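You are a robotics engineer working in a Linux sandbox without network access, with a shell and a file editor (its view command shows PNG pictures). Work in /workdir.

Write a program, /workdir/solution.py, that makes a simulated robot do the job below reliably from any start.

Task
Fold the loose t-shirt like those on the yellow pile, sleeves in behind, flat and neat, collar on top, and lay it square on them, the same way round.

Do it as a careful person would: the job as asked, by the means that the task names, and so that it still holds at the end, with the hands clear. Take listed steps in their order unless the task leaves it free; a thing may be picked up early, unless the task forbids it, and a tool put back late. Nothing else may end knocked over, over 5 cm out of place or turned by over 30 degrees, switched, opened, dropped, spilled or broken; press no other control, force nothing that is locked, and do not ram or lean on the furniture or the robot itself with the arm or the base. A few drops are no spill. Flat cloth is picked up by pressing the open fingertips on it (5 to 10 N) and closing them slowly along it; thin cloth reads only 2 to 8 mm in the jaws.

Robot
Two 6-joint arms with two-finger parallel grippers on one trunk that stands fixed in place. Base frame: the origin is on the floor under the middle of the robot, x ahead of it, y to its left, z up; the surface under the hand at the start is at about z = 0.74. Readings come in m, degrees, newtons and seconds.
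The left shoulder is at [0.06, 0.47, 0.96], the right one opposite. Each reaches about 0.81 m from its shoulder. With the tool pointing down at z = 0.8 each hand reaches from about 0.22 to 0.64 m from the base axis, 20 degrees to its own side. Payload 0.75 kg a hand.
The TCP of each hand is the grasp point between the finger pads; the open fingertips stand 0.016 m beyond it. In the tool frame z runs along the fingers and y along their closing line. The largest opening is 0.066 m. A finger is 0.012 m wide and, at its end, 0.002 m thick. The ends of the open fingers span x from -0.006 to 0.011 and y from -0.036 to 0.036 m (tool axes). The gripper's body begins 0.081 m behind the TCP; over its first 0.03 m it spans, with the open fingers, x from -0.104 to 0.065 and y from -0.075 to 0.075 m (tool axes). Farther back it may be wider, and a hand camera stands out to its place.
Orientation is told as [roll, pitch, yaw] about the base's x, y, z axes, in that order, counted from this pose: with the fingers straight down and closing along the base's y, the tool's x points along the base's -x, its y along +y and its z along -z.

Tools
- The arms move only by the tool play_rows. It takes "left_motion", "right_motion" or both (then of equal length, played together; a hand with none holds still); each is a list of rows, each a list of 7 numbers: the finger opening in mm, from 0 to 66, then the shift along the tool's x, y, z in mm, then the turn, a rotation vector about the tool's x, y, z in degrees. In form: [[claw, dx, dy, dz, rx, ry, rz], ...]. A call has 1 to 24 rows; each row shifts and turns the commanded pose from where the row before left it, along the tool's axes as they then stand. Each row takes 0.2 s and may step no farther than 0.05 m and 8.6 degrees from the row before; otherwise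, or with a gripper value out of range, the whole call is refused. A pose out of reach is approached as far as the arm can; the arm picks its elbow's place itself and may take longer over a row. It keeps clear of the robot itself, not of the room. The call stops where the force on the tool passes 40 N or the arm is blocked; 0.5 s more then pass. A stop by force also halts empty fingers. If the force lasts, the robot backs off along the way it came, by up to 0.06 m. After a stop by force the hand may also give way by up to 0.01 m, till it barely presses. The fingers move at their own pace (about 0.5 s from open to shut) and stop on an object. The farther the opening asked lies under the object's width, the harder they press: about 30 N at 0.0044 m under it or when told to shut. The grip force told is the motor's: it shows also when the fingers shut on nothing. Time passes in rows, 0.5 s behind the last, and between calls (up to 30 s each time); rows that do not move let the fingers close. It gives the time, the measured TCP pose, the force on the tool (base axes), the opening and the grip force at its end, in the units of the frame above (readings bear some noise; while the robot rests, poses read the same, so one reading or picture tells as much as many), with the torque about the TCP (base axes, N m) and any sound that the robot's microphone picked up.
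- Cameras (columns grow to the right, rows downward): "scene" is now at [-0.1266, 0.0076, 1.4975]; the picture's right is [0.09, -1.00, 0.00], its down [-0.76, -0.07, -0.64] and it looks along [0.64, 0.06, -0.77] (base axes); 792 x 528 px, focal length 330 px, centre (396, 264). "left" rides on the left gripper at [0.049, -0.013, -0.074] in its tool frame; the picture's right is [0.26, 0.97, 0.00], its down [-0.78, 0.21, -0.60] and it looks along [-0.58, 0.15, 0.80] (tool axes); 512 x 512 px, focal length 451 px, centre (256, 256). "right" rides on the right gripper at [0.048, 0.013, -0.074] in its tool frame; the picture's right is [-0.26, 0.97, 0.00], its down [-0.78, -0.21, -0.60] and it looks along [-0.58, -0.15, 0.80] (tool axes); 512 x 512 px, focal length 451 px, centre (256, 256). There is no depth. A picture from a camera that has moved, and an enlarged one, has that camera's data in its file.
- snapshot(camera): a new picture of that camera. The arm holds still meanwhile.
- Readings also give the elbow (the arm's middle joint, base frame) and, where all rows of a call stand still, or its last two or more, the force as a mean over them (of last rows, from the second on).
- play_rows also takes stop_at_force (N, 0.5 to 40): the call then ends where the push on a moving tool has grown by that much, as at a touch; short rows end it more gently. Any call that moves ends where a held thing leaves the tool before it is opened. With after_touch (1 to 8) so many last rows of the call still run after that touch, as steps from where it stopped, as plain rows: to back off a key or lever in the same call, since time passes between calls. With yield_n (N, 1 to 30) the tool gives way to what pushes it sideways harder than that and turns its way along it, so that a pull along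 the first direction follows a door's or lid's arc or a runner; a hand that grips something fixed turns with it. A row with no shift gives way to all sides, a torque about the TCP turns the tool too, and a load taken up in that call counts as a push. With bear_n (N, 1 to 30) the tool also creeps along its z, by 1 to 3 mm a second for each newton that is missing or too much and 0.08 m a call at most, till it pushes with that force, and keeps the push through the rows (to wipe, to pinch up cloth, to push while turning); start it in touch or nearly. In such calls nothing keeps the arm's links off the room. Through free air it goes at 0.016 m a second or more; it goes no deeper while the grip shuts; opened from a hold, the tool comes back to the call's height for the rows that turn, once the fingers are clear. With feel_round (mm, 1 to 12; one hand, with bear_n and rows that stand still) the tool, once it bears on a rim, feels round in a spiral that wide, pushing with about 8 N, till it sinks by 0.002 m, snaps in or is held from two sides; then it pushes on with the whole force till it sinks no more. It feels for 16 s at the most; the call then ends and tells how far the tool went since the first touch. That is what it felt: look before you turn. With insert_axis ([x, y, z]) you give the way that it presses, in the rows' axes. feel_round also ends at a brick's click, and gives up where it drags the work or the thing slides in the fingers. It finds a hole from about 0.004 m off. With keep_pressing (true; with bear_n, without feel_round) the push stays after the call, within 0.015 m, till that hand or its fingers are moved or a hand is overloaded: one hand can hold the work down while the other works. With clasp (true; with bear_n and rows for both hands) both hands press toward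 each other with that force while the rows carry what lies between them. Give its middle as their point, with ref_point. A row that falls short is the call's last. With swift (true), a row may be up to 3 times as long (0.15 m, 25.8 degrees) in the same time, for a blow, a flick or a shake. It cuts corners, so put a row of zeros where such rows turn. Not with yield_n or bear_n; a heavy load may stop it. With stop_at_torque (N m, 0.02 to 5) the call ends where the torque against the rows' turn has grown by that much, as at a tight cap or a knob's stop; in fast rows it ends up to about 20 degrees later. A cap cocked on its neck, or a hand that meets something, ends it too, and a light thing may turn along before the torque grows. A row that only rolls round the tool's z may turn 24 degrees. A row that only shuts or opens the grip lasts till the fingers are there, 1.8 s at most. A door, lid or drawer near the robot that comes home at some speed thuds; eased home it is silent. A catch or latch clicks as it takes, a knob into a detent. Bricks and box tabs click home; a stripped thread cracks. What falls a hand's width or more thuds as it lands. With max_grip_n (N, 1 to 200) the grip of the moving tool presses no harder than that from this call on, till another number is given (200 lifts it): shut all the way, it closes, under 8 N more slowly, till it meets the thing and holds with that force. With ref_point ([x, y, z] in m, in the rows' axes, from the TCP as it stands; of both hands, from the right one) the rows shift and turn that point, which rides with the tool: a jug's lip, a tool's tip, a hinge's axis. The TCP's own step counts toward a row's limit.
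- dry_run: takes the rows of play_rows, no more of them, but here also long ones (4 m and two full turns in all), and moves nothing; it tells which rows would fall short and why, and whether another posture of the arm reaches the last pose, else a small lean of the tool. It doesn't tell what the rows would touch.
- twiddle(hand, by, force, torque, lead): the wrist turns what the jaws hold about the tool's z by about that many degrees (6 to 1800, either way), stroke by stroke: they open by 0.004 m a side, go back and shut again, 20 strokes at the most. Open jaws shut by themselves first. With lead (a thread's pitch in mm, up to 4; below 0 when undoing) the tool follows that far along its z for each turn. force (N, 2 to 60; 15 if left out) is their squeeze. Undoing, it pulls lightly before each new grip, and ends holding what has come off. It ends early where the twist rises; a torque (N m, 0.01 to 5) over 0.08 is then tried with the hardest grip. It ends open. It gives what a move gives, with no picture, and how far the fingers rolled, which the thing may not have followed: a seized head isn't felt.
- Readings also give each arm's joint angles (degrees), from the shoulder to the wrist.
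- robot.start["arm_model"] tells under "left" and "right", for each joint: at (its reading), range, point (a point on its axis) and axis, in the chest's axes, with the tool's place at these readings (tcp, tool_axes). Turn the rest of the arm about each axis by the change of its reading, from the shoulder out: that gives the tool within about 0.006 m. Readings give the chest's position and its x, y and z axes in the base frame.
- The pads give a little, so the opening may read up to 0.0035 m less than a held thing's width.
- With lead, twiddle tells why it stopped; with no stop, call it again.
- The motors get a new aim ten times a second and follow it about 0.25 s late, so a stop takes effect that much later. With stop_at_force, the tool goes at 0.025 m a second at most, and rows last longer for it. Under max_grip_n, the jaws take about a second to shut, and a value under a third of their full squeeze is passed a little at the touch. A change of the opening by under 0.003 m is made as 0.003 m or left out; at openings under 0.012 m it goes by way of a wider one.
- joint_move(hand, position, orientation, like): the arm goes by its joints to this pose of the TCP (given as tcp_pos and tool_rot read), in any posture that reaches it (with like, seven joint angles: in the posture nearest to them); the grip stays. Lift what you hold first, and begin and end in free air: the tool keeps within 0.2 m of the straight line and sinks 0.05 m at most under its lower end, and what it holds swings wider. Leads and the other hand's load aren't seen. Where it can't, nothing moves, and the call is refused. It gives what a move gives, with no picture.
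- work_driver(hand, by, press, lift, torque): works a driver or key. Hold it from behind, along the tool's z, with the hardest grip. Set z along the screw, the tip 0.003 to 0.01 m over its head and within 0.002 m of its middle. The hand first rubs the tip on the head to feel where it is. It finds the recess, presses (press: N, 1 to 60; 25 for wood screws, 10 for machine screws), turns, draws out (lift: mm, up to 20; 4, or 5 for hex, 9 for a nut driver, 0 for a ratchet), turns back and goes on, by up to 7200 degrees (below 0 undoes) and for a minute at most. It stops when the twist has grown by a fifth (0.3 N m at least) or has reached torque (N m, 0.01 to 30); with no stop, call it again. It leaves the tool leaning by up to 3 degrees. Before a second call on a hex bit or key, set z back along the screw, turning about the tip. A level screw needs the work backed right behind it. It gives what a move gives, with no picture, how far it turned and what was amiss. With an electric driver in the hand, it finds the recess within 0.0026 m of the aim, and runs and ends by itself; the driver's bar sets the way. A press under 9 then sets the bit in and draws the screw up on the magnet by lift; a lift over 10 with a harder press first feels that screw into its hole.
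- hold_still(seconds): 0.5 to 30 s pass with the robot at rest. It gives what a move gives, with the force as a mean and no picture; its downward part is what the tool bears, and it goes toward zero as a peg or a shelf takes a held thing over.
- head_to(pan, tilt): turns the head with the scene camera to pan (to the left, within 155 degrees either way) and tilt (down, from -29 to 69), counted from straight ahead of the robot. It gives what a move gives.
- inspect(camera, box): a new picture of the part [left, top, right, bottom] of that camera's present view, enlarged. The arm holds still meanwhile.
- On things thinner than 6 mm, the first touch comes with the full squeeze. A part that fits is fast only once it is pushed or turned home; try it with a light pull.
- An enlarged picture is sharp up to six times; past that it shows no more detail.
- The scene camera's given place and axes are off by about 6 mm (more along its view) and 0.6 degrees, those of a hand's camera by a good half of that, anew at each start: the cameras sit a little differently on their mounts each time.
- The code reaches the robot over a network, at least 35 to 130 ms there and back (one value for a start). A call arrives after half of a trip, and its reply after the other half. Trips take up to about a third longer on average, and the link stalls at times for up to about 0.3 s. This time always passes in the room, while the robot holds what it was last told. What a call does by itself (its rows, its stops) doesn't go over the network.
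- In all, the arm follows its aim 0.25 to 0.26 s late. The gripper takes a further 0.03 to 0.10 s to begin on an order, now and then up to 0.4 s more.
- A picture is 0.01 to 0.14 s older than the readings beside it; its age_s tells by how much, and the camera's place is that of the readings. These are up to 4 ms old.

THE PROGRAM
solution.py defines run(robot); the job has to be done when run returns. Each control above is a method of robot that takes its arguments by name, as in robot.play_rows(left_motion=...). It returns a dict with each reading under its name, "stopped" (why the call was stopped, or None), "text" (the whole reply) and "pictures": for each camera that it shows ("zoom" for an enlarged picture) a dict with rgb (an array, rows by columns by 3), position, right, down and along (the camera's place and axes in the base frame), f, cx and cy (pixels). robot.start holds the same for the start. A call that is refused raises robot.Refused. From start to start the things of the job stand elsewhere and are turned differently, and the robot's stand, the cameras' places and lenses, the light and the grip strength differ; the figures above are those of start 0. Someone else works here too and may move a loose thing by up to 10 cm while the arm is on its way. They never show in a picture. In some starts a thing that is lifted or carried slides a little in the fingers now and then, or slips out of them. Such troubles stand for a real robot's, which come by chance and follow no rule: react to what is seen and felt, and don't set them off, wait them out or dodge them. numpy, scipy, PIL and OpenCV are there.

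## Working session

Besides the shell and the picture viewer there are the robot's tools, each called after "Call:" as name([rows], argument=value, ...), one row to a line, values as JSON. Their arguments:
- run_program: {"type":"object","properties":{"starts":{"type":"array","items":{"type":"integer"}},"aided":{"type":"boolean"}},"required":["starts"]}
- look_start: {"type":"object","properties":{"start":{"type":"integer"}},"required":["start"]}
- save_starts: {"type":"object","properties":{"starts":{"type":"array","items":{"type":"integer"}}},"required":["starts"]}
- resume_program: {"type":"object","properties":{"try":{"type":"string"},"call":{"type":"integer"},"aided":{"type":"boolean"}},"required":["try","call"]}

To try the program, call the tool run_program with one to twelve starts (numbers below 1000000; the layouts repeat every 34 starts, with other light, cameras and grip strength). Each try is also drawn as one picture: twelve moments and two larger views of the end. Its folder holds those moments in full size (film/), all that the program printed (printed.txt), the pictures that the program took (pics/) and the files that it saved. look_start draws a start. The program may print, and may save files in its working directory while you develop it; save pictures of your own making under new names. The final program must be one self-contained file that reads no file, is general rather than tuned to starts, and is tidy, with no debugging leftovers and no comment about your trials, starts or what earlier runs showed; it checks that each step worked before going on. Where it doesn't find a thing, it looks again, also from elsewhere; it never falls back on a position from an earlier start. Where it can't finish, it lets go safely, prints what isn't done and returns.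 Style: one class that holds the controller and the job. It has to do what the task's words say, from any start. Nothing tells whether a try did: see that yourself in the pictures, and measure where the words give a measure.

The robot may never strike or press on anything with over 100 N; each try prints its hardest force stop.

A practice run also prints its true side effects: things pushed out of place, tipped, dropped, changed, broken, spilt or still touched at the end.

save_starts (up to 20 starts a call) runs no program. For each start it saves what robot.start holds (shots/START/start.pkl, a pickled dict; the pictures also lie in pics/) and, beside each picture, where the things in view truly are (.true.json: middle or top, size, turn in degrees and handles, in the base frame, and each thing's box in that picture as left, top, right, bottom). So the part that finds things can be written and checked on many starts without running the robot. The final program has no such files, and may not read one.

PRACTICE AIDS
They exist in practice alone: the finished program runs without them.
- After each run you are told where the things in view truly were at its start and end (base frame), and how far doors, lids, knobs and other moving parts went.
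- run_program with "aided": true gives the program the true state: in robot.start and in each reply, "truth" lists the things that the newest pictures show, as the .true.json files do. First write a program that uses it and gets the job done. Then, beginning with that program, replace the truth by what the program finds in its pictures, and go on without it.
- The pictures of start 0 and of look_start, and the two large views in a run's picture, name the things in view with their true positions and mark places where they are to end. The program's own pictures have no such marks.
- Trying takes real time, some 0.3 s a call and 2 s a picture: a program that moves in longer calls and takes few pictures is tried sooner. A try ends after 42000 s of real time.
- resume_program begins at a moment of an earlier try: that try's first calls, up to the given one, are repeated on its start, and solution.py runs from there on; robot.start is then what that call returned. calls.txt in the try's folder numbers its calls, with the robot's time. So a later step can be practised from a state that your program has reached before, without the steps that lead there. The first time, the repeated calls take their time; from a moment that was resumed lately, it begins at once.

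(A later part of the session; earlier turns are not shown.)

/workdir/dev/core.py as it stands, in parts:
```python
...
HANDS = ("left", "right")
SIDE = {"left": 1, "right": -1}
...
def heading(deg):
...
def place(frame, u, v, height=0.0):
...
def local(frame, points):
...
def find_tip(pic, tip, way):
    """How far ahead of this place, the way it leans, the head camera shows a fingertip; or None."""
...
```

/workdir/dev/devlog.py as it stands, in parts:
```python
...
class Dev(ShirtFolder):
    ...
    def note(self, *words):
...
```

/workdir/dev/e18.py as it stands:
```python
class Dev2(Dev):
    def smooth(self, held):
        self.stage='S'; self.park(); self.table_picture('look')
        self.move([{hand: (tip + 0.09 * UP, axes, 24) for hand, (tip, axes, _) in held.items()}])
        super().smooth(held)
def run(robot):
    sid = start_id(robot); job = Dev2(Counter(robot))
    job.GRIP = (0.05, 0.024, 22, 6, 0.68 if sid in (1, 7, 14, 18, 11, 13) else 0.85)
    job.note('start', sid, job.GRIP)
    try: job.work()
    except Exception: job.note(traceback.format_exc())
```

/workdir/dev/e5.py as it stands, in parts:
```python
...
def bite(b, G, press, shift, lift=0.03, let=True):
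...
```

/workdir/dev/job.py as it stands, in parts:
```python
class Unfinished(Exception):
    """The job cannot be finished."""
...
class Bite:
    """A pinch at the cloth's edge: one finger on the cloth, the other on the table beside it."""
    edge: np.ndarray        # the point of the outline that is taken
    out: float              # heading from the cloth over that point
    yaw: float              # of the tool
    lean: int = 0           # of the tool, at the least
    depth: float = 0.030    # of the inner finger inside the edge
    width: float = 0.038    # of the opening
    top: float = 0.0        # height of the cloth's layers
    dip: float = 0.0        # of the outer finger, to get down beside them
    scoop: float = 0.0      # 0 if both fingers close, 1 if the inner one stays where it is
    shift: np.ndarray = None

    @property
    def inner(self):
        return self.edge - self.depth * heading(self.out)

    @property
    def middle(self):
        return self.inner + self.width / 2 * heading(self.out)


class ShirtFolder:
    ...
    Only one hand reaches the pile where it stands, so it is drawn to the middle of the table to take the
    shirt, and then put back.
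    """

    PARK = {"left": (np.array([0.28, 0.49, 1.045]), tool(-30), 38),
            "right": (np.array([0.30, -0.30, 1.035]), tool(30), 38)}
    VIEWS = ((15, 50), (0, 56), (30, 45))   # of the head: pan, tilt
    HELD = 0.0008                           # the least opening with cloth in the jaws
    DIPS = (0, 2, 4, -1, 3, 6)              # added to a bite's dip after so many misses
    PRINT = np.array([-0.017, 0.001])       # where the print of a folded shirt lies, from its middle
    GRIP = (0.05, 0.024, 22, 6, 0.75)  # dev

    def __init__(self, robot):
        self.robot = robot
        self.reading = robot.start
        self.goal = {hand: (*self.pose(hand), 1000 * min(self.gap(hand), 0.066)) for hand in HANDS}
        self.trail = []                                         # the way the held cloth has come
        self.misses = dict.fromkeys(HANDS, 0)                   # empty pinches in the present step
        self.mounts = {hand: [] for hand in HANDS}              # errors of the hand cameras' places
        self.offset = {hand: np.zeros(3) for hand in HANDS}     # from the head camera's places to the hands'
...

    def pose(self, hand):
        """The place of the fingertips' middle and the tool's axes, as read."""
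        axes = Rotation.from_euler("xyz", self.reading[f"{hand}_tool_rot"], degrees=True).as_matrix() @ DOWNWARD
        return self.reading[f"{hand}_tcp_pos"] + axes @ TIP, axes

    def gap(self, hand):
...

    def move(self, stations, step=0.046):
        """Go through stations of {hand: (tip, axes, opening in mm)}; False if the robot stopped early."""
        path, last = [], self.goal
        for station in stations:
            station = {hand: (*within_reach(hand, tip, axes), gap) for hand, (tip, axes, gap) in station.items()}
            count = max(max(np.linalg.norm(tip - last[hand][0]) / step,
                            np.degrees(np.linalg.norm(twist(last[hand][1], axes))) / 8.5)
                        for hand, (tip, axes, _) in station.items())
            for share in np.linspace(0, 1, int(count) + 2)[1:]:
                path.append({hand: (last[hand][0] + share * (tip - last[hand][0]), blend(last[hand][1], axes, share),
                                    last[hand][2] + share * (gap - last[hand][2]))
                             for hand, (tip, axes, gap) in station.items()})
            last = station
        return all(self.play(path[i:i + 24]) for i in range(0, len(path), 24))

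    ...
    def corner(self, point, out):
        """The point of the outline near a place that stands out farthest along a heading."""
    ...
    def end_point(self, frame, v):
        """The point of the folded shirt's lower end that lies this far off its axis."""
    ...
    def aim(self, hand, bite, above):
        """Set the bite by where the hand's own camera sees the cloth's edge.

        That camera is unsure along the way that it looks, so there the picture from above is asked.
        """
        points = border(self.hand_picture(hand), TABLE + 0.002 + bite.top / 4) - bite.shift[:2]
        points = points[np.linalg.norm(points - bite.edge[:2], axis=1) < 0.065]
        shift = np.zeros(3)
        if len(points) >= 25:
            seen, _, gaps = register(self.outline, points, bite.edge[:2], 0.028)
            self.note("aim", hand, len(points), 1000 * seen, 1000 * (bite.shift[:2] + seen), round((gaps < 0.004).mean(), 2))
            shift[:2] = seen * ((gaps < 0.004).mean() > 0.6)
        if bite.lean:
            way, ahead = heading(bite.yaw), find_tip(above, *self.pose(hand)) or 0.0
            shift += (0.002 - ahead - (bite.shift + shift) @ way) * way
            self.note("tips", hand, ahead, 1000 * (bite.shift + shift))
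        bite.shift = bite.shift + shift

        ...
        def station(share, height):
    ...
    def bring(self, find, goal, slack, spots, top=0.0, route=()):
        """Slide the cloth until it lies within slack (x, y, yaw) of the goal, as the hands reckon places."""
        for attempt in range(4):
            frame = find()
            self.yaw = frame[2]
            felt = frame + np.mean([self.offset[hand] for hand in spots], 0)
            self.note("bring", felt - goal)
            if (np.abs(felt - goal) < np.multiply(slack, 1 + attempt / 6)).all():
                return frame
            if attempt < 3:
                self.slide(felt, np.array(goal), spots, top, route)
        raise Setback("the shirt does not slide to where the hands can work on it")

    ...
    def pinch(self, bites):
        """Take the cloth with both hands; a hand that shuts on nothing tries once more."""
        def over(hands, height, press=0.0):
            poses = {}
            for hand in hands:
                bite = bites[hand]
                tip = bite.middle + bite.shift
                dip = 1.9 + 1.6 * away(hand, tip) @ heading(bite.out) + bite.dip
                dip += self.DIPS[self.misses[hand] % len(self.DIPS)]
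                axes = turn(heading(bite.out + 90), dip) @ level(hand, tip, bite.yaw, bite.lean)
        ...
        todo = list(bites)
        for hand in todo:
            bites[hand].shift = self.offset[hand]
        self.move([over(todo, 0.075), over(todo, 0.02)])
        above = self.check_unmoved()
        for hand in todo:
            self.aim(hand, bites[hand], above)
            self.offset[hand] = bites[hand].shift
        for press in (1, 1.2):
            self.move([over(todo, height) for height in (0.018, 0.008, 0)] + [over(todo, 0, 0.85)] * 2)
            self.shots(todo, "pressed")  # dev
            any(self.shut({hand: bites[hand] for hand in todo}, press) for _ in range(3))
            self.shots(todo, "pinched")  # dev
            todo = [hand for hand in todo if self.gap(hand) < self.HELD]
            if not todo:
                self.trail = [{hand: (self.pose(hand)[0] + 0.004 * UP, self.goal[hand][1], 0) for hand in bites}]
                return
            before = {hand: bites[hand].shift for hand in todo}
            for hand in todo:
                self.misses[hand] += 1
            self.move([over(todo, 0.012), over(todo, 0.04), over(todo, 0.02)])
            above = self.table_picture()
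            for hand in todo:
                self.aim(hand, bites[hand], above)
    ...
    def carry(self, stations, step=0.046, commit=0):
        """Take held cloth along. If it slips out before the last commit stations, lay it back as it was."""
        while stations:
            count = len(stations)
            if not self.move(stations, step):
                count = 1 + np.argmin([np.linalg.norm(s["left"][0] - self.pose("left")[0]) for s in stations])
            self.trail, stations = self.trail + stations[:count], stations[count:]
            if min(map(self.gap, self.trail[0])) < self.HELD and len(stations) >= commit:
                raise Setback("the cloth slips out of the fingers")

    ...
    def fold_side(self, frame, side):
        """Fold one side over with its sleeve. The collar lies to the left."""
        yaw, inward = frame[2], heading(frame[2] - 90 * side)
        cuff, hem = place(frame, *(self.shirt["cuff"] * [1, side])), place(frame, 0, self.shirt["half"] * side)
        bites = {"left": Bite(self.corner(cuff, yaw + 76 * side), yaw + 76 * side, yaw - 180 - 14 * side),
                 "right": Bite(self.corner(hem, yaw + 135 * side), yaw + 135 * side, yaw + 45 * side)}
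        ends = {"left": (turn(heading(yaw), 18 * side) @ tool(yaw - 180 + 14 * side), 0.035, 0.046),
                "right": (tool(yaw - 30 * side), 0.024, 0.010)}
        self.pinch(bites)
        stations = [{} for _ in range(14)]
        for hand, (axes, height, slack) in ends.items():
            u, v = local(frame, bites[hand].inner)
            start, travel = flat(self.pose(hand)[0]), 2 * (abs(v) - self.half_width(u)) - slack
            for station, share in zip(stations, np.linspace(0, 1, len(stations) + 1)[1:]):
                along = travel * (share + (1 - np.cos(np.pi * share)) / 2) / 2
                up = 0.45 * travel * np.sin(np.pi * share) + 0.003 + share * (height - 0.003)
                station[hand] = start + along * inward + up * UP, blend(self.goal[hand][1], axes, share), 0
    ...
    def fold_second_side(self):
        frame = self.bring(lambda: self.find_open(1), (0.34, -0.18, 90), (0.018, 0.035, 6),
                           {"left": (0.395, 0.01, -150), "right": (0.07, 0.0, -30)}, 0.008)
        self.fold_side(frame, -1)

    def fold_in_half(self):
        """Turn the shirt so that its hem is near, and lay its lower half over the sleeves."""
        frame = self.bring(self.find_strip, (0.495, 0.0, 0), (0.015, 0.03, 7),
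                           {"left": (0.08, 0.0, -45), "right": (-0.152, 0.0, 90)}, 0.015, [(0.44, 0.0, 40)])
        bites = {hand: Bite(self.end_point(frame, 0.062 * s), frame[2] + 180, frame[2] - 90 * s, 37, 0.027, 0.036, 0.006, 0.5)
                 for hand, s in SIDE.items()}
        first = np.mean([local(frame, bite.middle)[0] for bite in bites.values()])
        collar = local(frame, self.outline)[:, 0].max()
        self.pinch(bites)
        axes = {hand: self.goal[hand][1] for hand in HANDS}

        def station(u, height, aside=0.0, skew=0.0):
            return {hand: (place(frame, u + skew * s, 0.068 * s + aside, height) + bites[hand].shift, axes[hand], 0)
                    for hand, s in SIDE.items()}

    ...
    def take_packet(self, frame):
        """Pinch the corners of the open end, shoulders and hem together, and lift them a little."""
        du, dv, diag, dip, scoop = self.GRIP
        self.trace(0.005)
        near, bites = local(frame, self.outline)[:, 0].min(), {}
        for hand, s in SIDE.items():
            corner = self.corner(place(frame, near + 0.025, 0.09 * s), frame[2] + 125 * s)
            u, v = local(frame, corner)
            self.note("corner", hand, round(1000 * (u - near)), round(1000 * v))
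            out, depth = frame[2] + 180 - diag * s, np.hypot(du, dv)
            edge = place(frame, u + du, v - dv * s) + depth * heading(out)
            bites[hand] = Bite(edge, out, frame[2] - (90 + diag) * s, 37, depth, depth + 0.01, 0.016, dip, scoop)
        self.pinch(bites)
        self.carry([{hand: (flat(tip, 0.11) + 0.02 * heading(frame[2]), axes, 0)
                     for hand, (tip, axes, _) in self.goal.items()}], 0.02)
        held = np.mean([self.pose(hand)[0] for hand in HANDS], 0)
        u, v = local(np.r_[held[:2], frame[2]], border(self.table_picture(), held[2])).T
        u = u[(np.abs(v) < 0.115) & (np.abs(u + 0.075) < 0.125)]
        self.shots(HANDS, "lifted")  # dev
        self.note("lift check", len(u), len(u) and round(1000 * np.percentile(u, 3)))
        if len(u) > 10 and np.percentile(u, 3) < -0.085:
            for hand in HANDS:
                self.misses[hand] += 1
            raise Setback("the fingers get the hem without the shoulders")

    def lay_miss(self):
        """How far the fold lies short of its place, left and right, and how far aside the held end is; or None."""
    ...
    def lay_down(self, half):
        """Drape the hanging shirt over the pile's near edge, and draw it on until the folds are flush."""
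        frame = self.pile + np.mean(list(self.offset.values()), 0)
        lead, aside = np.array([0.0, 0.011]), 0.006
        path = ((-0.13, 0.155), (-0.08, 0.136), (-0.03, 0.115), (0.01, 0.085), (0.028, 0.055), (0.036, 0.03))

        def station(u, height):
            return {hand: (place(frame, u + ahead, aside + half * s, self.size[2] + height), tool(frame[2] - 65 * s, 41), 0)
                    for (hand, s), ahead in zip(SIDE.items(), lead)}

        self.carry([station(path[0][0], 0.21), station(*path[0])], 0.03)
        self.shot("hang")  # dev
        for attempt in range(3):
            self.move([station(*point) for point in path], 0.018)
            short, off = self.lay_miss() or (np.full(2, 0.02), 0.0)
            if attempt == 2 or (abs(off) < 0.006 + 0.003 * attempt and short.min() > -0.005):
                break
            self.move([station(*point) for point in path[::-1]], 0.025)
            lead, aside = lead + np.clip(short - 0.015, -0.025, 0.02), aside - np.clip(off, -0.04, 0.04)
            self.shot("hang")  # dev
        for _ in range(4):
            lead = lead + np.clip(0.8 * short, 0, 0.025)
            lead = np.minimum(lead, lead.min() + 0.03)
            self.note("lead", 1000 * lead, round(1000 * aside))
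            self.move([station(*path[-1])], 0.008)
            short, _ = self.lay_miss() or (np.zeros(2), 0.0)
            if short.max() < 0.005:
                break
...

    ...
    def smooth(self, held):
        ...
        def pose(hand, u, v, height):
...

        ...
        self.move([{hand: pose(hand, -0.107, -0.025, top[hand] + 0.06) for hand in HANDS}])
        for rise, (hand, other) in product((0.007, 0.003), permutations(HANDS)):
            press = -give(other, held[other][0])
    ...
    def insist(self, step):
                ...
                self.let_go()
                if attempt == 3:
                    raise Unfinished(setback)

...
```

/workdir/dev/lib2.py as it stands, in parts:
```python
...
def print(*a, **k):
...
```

```bash
cd /workdir/dev; cp job.py job19.py; python3 - <<'E'
s=open('job.py').read()
def rep(a,b):
    global s
    assert s.count(a)==1,a
    s=s.replace(a,b)
# fingertip from above
rep('''            way, ahead = heading(bite.yaw), find_tip(above, *self.pose(hand)) or 0.0
            shift += (0.002 - ahead - (bite.shift + shift) @ way) * way
''','''            way, out, moved = heading(bite.yaw), heading(bite.out), bite.shift + shift
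            ahead = find_tip(above, self.pose(hand)[0] + (self.gap(hand) / 2 - moved @ out) * out, way)
            shift += (0.005 if ahead is None else 0.002 - ahead) * way - (moved @ way) * way
''')
# bites
rep('''    scoop: float = 0.0      # 0 if both fingers close, 1 if the inner one stays where it is
''','''    scoop: float = 0.0      # 0 if both fingers close, 1 if the inner one stays where it is
    full: float = 0.0       # the least opening with all layers in the jaws
''')
rep('''    DIPS = (0, 2, 4, -1, 3, 6)              # added''','''    DIPS = (0, 2, -1.5, 4, 0, -3, 3, 6)     # added''')
rep('''    GRIP = (0.05, 0.024, 22, 6, 0.75)  # dev
''','')
rep('''        for press in (1, 1.2):
            self.move([over(todo, height) for height in (0.018, 0.008, 0)] + [over(todo, 0, 0.85)] * 2)
''','''        clear = 0.018 + max(bite.top for bite in bites.values()) * 0.75
        for press in (1, 1.2):
            self.move([over(todo, height) for height in (clear, 0.008, 0)] + [over(todo, 0, 0.85)] * 2)
''')
rep('''            todo = [hand for hand in todo if self.gap(hand) < self.HELD]
''','''            todo = [hand for hand in todo
                    if self.gap(hand) < max(self.HELD, bites[hand].full * (self.misses[hand] < 2))]
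''')
rep('''        """Take the cloth with both hands; a hand that shuts on nothing tries once more."""''',
    '''        """Take the cloth with both hands; a hand that shuts on too little tries once more."""''')
rep('''        bites = {"left": Bite(self.corner(cuff, yaw + 76 * side), yaw + 76 * side, yaw - 180 - 14 * side),
                 "right": Bite(self.corner(hem, yaw + 135 * side), yaw + 135 * side, yaw + 45 * side)}
''','''        bites = {"left": Bite(self.corner(cuff, yaw + 76 * side), yaw + 76 * side, yaw - 180 - 14 * side),
                 "right": Bite(self.corner(hem, yaw + 135 * side), yaw + 135 * side, yaw + 45 * side)}
        if side < 0:    # the hand leans to reach the far cuff, and so meets it with the fingers' back edge
            bites["left"].edge += 0.006 * heading(bites["left"].yaw)
''')
rep('''(0.34, -0.18, 90), (0.018, 0.035, 6)''','''(0.337, -0.18, 90), (0.018, 0.035, 6)''')
rep('''        du, dv, diag, dip, scoop = self.GRIP
''','')
rep('''            u, v = local(frame, corner)
            self.note("corner", hand, round(1000 * (u - near)), round(1000 * v))
            out, depth = frame[2] + 180 - diag * s, np.hypot(du, dv)
            edge = place(frame, u + du, v - dv * s) + depth * heading(out)
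            bites[hand] = Bite(edge, out, frame[2] - (90 + diag) * s, 37, depth, depth + 0.01, 0.016, dip, scoop)
''','''            yaw = frame[2] - 112 * s
            bites[hand] = Bite(corner + 0.008 * heading(yaw), frame[2] + 180 - 22 * s, yaw, lean=37, depth=0.0555,
                               width=0.0655, top=0.016, dip=6, scoop=0.85, full=0.0042)
''')
rep('''        bites = {hand: Bite(self.end_point(frame, 0.062 * s), frame[2] + 180, frame[2] - 90 * s, 37, 0.027, 0.036, 0.006, 0.5)
                 for hand, s in SIDE.items()}
''','''        bites = {hand: Bite(self.end_point(frame, 0.062 * s), frame[2] + 180, frame[2] - 90 * s, lean=37,
                            depth=0.027, width=0.036, top=0.006, dip=0.5) for hand, s in SIDE.items()}
''')
rep('product((0.007, 0.003)','product((0.008, 0.005)')
rep('''        for attempt in range(4):
            try:
                return step()''','''        for attempt in range(6):
            try:
                return step()''')
rep('''                if attempt == 3:
                    raise Unfinished(setback)''','''                if attempt == 5:
                    raise Unfinished(setback)''')
# grip checks while laying
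rep('''            self.trail, stations = self.trail + stations[:count], stations[count:]
            if min(map(self.gap, self.trail[0])) < self.HELD and len(stations) >= commit:
''','''            self.trail, stations = self.trail + stations[:count], stations[count:]
            if not self.holding() and len(stations) >= commit:
''')
rep('''    def pose(self, hand):''','''    def pose(self, hand):''')
rep('''    def move(self, stations, step=0.046):''','''    def holding(self):
        return min(map(self.gap, HANDS)) >= self.HELD

    def move(self, stations, step=0.046):''')
rep('''            self.move([station(*point) for point in path], 0.018)
            short, off = self.lay_miss() or (np.full(2, 0.02), 0.0)
            if attempt == 2 or (abs(off) < 0.006 + 0.003 * attempt and short.min() > -0.005):
                break
            self.move([station(*point) for point in path[::-1]], 0.025)
''','''            self.carry([station(*point) for point in path], 0.018, commit=3)
            short, off = self.lay_miss() or (np.full(2, 0.02), 0.0)
            if attempt == 2 or not self.holding() or (abs(off) < 0.006 + 0.003 * attempt and short.min() > -0.005):
                break
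            self.carry([station(*point) for point in path[::-1]], 0.025)
''')
open('job.py','w').write(s)
E
python3 - <<'E'
import numpy as np
from core import *
# old and new place of the inner finger, relative to the corner
for s in (1,-1):
    out=180-22*s; yaw=-112*s
    old=np.array([0.05,-0.024*s,0])+0.0046*heading(yaw); new=0.008*heading(yaw)-0.0555*heading(out); print(old*1000,new*1000)
E
```

```text
[ 48.27680967 -28.26504573   0.        ] [ 48.46185118 -28.20813677   0.        ]
[48.27680967 28.26504573  0.        ] [48.46185118 28.20813677  0.        ]
```

```bash
cd /workdir/dev; wc -l core.py job.py devlog.py ids.py e18.py fake3.py; cat core.py
```

```text
  360 core.py
  720 job.py
   40 devlog.py
    4 ids.py
   11 e18.py
   63 fake3.py
 1198 total
"""Fold the loose t-shirt and lay it on the pile of folded ones."""
from dataclasses import dataclass
from itertools import permutations, product

import cv2
import numpy as np
from scipy.optimize import least_squares
from scipy.spatial import cKDTree
from scipy.spatial.transform import Rotation

HANDS = ("left", "right")
SIDE = {"left": 1, "right": -1}
SHOULDER = {"left": np.array([0.06, 0.47, 0.96]), "right": np.array([0.06, -0.47, 0.96])}
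UP = np.array([0.0, 0.0, 1.0])
DOWNWARD = np.diag([-1.0, 1.0, -1.0])   # tool axes with the fingers straight down
TIP = np.array([0.004, 0.0, 0.016])     # the fingertips' middle, in tool axes
TABLE = 0.741


# Geometry. A frame is (x, y, yaw) on the table; in it, u runs along the yaw and v to its left.

def heading(deg):
    return np.array([np.cos(np.radians(deg)), np.sin(np.radians(deg)), 0.0])


def spin(deg):
    c, s, _ = heading(deg)
    return np.array([[c, -s], [s, c]])


def unit(v):
    return v / np.linalg.norm(v)


def flat(p, height=0.0):
    return np.array([p[0], p[1], TABLE + height])


def place(frame, u, v, height=0.0):
    return flat(np.asarray(frame[:2]) + spin(frame[2]) @ [u, v], height)


def local(frame, points):
    return (np.asarray(points)[..., :2] - frame[:2]) @ spin(frame[2])


def curve(points, share):
    """A point of the Bezier curve with these control points."""
    while len(points) > 1:
        points = [a + share * (b - a) for a, b in zip(points, points[1:])]
    return points[0]


def veer(frame, length, swing):
    """The frame after it has gone sideways, to its left, along an arc."""
    chord = length * np.sinc(swing / 360) * heading(frame[2] + 90 + swing / 2)
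    return frame + chord + swing * UP


def first_arc(frame, goal):
    """Length and swing of the first of up to three gentle arcs that take a frame sideways to the goal."""
    count = min(int(np.hypot(*(goal - frame)[:2]) / 0.125) + 1, 3)

    def misfit(x):
        end, cramped = frame, []
        for length, bend in x.reshape(-1, 2):
            end = veer(end, length, 560 * bend * length)
            cramped.append(2 * max(0.18 - place(end, -0.04, -0.225)[0], 0))     # the pushing hand, by the trunk
        return np.r_[(end - goal) * [1, 1, 0.001], cramped, 0.002 * x[1::2], 0.1 * np.diff(x[::2])]

    length, bend = least_squares(misfit, [0.08, 0] * count, bounds=([0, -1] * count, [0.16, 1] * count)).x[:2]
    return length, 560 * bend * length


def turn(axis, deg):
    return Rotation.from_rotvec(unit(np.asarray(axis, float)) * np.radians(deg)).as_matrix()


def twist(a, b):
    """The rotation vector, in a's axes, that takes orientation a to b."""
    return Rotation.from_matrix(a.T @ b).as_rotvec()


def blend(a, b, share):
    return a @ Rotation.from_rotvec(twist(a, b) * share).as_matrix()


def tool(yaw, lean=0.0):
    """Fingers down, closing across the yaw and leaning so that they point along it."""
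    return turn(UP, yaw) @ turn([0, 1, 0], -lean) @ DOWNWARD


def away(hand, point):
    return unit(flat(point) - flat(SHOULDER[hand]))


def give(hand, point):
    """How far a hand is sent beyond what it touches to press on it lightly; a stretched arm is softer."""
    return np.interp(np.linalg.norm(flat(point) - flat(SHOULDER[hand])), [0.38, 0.68], [0.007, 0.013])


def reaches(hand, tip, axes):
    wrist = tip - axes @ TIP - 0.2 * axes[:, 2] - SHOULDER[hand]
    out, up = np.hypot(*wrist[:2]), wrist[2]
    if up > 0.156 * out:
        return np.hypot(out, up) < 0.595
    return out < 0.3 or np.hypot(out - 0.302, up - 0.047) < 0.293


def within_reach(hand, tip, axes):
    """The pose, leaned away from the shoulder as far as it takes to reach it, or else drawn in."""
    hinge = np.cross(tip - SHOULDER[hand], UP)
    while not reaches(hand, tip, axes) and -axes[2, 2] > np.cos(np.radians(57)):
        axes = turn(hinge, 1) @ axes
    tries = (tip - back * away(hand, tip) for back in np.arange(0, 0.15, 0.003))
    return next((t for t in tries if reaches(hand, t, axes)), tip), axes


def level(hand, tip, yaw, least=0):
    """A tool with both fingertips at one height that leans along its yaw as far as it takes to reach."""
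    way = 1 if least else np.sign((tip - SHOULDER[hand]) @ heading(yaw))
    tries = [tool(yaw, way * deg) for deg in range(least, 48)]
    return next((t for t in tries if reaches(hand, tip + 0.014 * away(hand, tip), t)), tries[-1])


# Pictures

def project(pic, points):
    d = np.asarray(points, float) - pic["position"]
    uv = np.stack([d @ pic["right"], d @ pic["down"]], -1) / (d @ pic["along"])[..., None]
    return pic["f"] * uv + [pic["cx"], pic["cy"]]


def ground(pic, uv, z):
    uv = (np.asarray(uv, float) - [pic["cx"], pic["cy"]]) / pic["f"]
    ray = pic["along"] + uv[..., :1] * pic["right"] + uv[..., 1:] * pic["down"]
    return pic["position"] + ray * (z - pic["position"][2]) / np.minimum(ray[..., 2:], -1e-3)


def colours(rgb):
    """Masks of yellow cloth and of the green table."""
    r, g, b = cv2.split(cv2.GaussianBlur(rgb.astype(np.float32), (0, 0), 1.0) + 1)
    yellow = (b < 0.52 * r) & (b < 0.68 * g) & (g > 0.55 * r) & (g < 0.97 * r)
    green = (g > 1.12 * r) & (g > 0.95 * b)
    lit = np.maximum(r, g)
    bright = np.percentile(lit[yellow | green], 70) if (yellow | green).any() else 255
    return yellow & (lit > 0.4 * bright), green & (lit > 0.25 * bright)


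def border(pic, z):
    """Points where cloth meets bare table, on the plane at height z."""
    k = np.ones((3, 3), np.uint8)
    yellow, green = (cv2.morphologyEx(m.astype(np.uint8), cv2.MORPH_OPEN, k, iterations=2)
                     for m in colours(pic["rgb"]))
    v, u = np.nonzero((yellow - cv2.erode(yellow, k)) & cv2.dilate(green, k, iterations=6))
    points = ground(pic, np.stack([u, v], -1), z)[:, :2]
    return points[np.unique(np.round(points / 0.002), axis=0, return_index=True)[1]]


def outlines(pic, without=None, cell=0.002):
    """The silhouettes of the yellow things on the table, the largest first; a known one can be left out."""
    origin = np.array([0.14, -0.5])
    x, y = np.meshgrid(np.arange(origin[0], 0.9, cell), np.arange(origin[1], 0.8, cell))
    uv = project(pic, np.stack([x, y, np.full_like(x, TABLE)], -1)).astype(np.float32)
    mask = cv2.remap(colours(pic["rgb"])[0].astype(np.float32), uv[..., 0], uv[..., 1], cv2.INTER_LINEAR)
    mask = cv2.morphologyEx((mask > 0.5).astype(np.uint8), cv2.MORPH_CLOSE, np.ones((3, 3), np.uint8))
    if without is not None:
        for thickness in (cv2.FILLED, 5):
            cv2.drawContours(mask, [np.round((without - origin) / cell).astype(np.int32)], 0, 0, thickness)
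    found = [c[:, 0] * cell + origin for c in cv2.findContours(mask, cv2.RETR_EXTERNAL, cv2.CHAIN_APPROX_NONE)[0]]
    return sorted((c for c in found if area(c) > 0.015), key=area, reverse=True)


def find_print(pic, centre, z, cell=0.002):
    """The middle of the print on a shirt's front near this place, or None."""
    steps = np.arange(-0.09, 0.09, cell)
    x, y = np.meshgrid(centre[0] + steps, centre[1] + steps)
    uv = project(pic, np.stack([x, y, np.full_like(x, z)], -1)).astype(np.float32)
    rgb = cv2.remap(pic["rgb"], uv[..., 0], uv[..., 1], cv2.INTER_LINEAR)
    yellow, green = colours(rgb)
    if yellow.mean() < 0.3:
        return None
    ink = ~yellow & ~green & (rgb.max(2) > 0.75 * np.median(rgb.max(2)[yellow]))
    ink = cv2.morphologyEx(ink.astype(np.uint8), cv2.MORPH_OPEN, np.ones((3, 3), np.uint8))
    _, _, stats, middles = cv2.connectedComponentsWithStats(ink)
    sizes = stats[1:, cv2.CC_STAT_AREA] * cell ** 2
    if not len(sizes) or not 0.0005 < sizes.max() < 0.006:
        return None
    return centre[:2] + steps[0] + middles[1 + sizes.argmax()] * cell


def find_fold(pic, frame, mark, z):
    """The line u(v) of the shirt's edge below its print: where it meets a shadow or the table. Or None."""
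    u, v = np.meshgrid(mark[0] - np.arange(0.04, 0.125, 0.001), mark[1] + np.r_[-60:-22:2, 22:60:2] / 1000)
    points = np.stack([u, v], -1) @ spin(frame[2]).T + frame[:2]
    uv = project(pic, np.dstack([points, np.full_like(u, z)])).astype(np.float32)
    red = cv2.remap(cv2.GaussianBlur(pic["rgb"][..., 0].astype(np.float32), (0, 0), 1.0), uv[..., 0], uv[..., 1],
                    cv2.INTER_LINEAR)
    drop = red[:, 4:] / np.maximum(red[:, :-4], 1)
    edges = (drop < 0.84) & (red[:, 4:] < 0.7 * np.median(red[:, :15], axis=1, keepdims=True))
    u, v = u[0, 2 + edges.argmax(1)][edges.any(1)], v[edges.any(1), 0]
    if len(u) < 20:
        return None
    line = fit_line(v, u)
    return line if (np.abs(np.polyval(line, v) - u) < 0.005).sum() >= 20 else None


def area(outline):
    return cv2.contourArea(outline.astype(np.float32))


def centroid(outline):
    m = cv2.moments(outline.astype(np.float32) * 1000)
    return np.array([m["m10"], m["m01"]]) / m["m00"] / 1000


def distances(points, others):
    return cKDTree(others).query(points)[0]


def measure_shirt(outline):
    """The frame (hem's middle, toward the collar) and the measures of a shirt that lies open."""
    middle = centroid(outline)
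    tree = cKDTree(outline - middle)

    def lopsided(yaw):
        mirrored = ((outline[::3] - middle) @ spin(yaw) * [1, -1]) @ spin(yaw).T
        return np.minimum(tree.query(mirrored)[0], 0.03).mean()

    yaw = min(np.arange(0, 180, 2.0), key=lopsided)
    yaw = min(np.arange(yaw - 2, yaw + 2, 0.25), key=lopsided)
    uv = (outline - middle) @ spin(yaw)
    if uv[np.argmax(np.abs(uv[:, 1])), 0] < 0:
        yaw, uv = yaw - 180, -uv
    hem = np.median(uv[(uv[:, 0] < 0) & (np.abs(uv[:, 1]) < 0.1), 0])
    uv = uv - [hem, 0]
    length = uv[:, 0].max()
    half = np.median(np.abs(uv[np.abs(uv[:, 0] / length - 0.28) < 0.18, 1]))
    cuff = np.mean([uv[np.argmax(s * uv[:, 1] + 0.25 * uv[:, 0])] * [1, s] for s in (1, -1)], 0)
    frame = np.r_[middle + spin(yaw) @ [hem, 0], yaw]
    return frame, dict(outline=uv, length=length, half=half, cuff=cuff, lopsided=lopsided(yaw))


def register(model, points, about, span, swing=6.0, tol=0.004):
    """The shift and the turn about a point that lay the model on the points, and the gaps that are left."""
    tree, seen = cKDTree(model - about), points - about

    def gaps(x):
        return tree.query((seen - x[:2]) @ spin(x[2]))[0]

    def cost(x):
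        return np.minimum(gaps(x), 2 * tol).mean()

    grid = np.arange(-span, span + 1e-6, 0.004)
    starts = (np.array([x, y, a]) for x in grid for y in grid for a in np.arange(-swing, swing + 0.1, 6.0))
    best = min(starts, key=lambda x: cost(x) + 0.01 * np.hypot(*x[:2]))
    steps = np.array([[3, 0, 0], [0, 3, 0], [0, 0, 3000], [2, 2, 0], [2, -2, 0]]) / 1000
    for scale in (1, 0.5, 0.25, 0.12):
        for _ in range(10):
            better = min([best, *(best + scale * steps), *(best - scale * steps)], key=cost)
            if better is best:
                break
            best = better
    return best[:2], best[2], gaps(best)


def fit_line(a, b):
    line = np.array([0.0, np.median(b)])
    for tol in (0.03, 0.015, 0.008, 0.004):
        line = np.polyfit(a, b, 1, w=1 / (1 + ((b - np.polyval(line, a)) / tol) ** 2))
    return line


def fit_corners(outline, yaw):
    """Corners (back left, back right, front right, front left) and yaw of a four-sided outline."""
    middle = centroid(outline)
    for _ in range(2):
        uv = (outline - middle) @ spin(yaw)
        low, high = np.percentile(uv, [4, 96], axis=0)
        n = (2 * uv - low - high) / (high - low)
        sides = [fit_line(*uv[(s * n[:, 1] > 0.3) & (np.abs(n[:, 0]) < 0.78)].T) for s in (1, -1)]
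        ends = [fit_line(*uv[(s * n[:, 0] > 0.3) & (np.abs(n[:, 1]) < 0.7)].T[::-1]) for s in (-1, 1)]
        corners = []
        for side, end in ((sides[0], ends[0]), (sides[1], ends[0]), (sides[1], ends[1]), (sides[0], ends[1])):
            u = (end[0] * side[1] + end[1]) / (1 - end[0] * side[0])
            corners.append(middle + spin(yaw) @ [u, np.polyval(side, u)])
        yaw += np.degrees(np.arctan((sides[0][0] + sides[1][0]) / 2))
    return np.array(corners), yaw


def box_gaps(eye, outline, frame, size):
    """How far the outline's points lie outside the silhouette of a box on the table."""
    length, width, height = size
    foot = np.array([place(frame, u * length, v * width)[:2] for u in (-0.5, 0.5) for v in (-0.5, 0.5)])
    top = eye[:2] + (foot - eye[:2]) * (eye[2] - TABLE) / (eye[2] - TABLE - height)
    points = np.vstack([foot, top])
    hull = points[cv2.convexHull(points.astype(np.float32), returnPoints=False)[:, 0]]
    edges = np.roll(hull, -1, 0) - hull
    normals = edges[:, ::-1] * [1, -1] / np.linalg.norm(edges, axis=1)[:, None]
    return (outline @ normals.T - (hull * normals).sum(1)).max(1)


def fit_box(eye, outline, size=None, about=0.0):
    """The frame, with a yaw about this one, and the size of the box whose silhouette is the outline."""
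    middle = centroid(outline)
    guess = np.array([0.19, 0.17, 0.063] if size is None else size)
    trust = 2.0 if size is None else 30.0
    normals = (np.roll(outline, -5, 0) - np.roll(outline, 5, 0))[:, ::-1] * [1, -1]
    normals *= np.sign(((outline - middle) * normals).sum(1, keepdims=True))
    foot = normals @ unit(eye[:2] - middle) > 0.2 * np.linalg.norm(normals, axis=1)
    weights = np.where(foot, 1.0, 0.3)

    def misfit(x):
        return np.r_[(weights * box_gaps(eye, outline, x[:3] * [1, 1, 300], x[3:]))[::2], (x[3:] - guess) * trust]

    fits = [least_squares(misfit, np.r_[middle, yaw / 300, guess], loss="soft_l1", f_scale=0.003)
            for yaw in (-60, -20, 20, 60)]
    best = min(fits, key=lambda fit: fit.cost)
    (x, y, yaw), size = best.x[:3] * [1, 1, 300], best.x[3:]
    if size[0] < size[1]:
        yaw, size = yaw + 90, size[[1, 0, 2]]
    return np.array([x, y, (yaw - about + 45) % 90 - 45 + about]), size


def mount_error(pic, tip, axes, gap):
    """How far right and down a hand camera sits off its stated place, by where the fingertips show."""
    r, g, b = cv2.split(cv2.GaussianBlur(pic["rgb"].astype(np.float32), (0, 0), 1.2))
    tint = np.maximum(r, g) - np.minimum(r, b)
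    corners = np.array([tip + axes @ [0.007, s * gap / 2, 0.0] for s in (-1, 1)])
    offsets = []
    for uv, way in zip(project(pic, corners), ([0.6, -0.8], [-0.6, -0.8])):
        left, top = np.maximum(uv.astype(int) - 45, 0)
        patch = tint[top:top + 90, left:left + 90]
        if not patch.size:
            return None
        low, middle, high = np.percentile(patch, [2, 45, 80])
        finger = (patch < low + 0.4 * (high - low)).astype(np.uint8)
        finger = np.argwhere(cv2.morphologyEx(finger, cv2.MORPH_OPEN, np.ones((3, 3), np.uint8)))[:, ::-1]
        if len(finger) < 50 or middle < low + 0.6 * (high - low):
            return None
        offsets.append(finger[np.argmax(finger @ way)] + [left, top] - uv)
    if np.linalg.norm(offsets[0] - offsets[1]) > 20 or np.abs(offsets).max() > 43:
        return None
    return -np.mean(offsets, 0) * ((tip - pic["position"]) @ pic["along"]) / pic["f"]


def find_tip(pic, tip, way):
    """How far ahead of this place, the way it leans, the head camera shows a fingertip; or None."""
    ahead, aside = np.meshgrid(np.arange(-0.045, 0.035, 0.001), np.arange(-0.024, 0.024, 0.001))
    uv = project(pic, tip + ahead[..., None] * way + aside[..., None] * np.cross(UP, way)).astype(np.float32)
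    smooth = cv2.GaussianBlur(pic["rgb"].astype(np.float32), (0, 0), 0.8) + 4
    masks = colours(pic["rgb"][::4, ::4])
    if not all(mask.any() for mask in masks):
        return None
    cloth, table = (np.median(smooth[::4, ::4][mask], 0) for mask in masks)
    r, g, b = cv2.split(cv2.remap(smooth, uv[..., 0], uv[..., 1], cv2.INTER_LINEAR))
    grey = (g / r < (table[1] / table[0]) ** 0.6) & (r / b < (cloth[0] / cloth[2]) ** 0.4) & (r < 0.8 * cloth[0])
    labels = cv2.connectedComponents(cv2.morphologyEx(grey.astype(np.uint8), cv2.MORPH_OPEN, np.ones((5, 5))))[1]
    finger = np.isin(labels, np.setdiff1d(labels[:, 0], 0))
    return ahead[finger].max() if finger.any() and -0.028 < ahead[finger].max() < 0.022 else None
```

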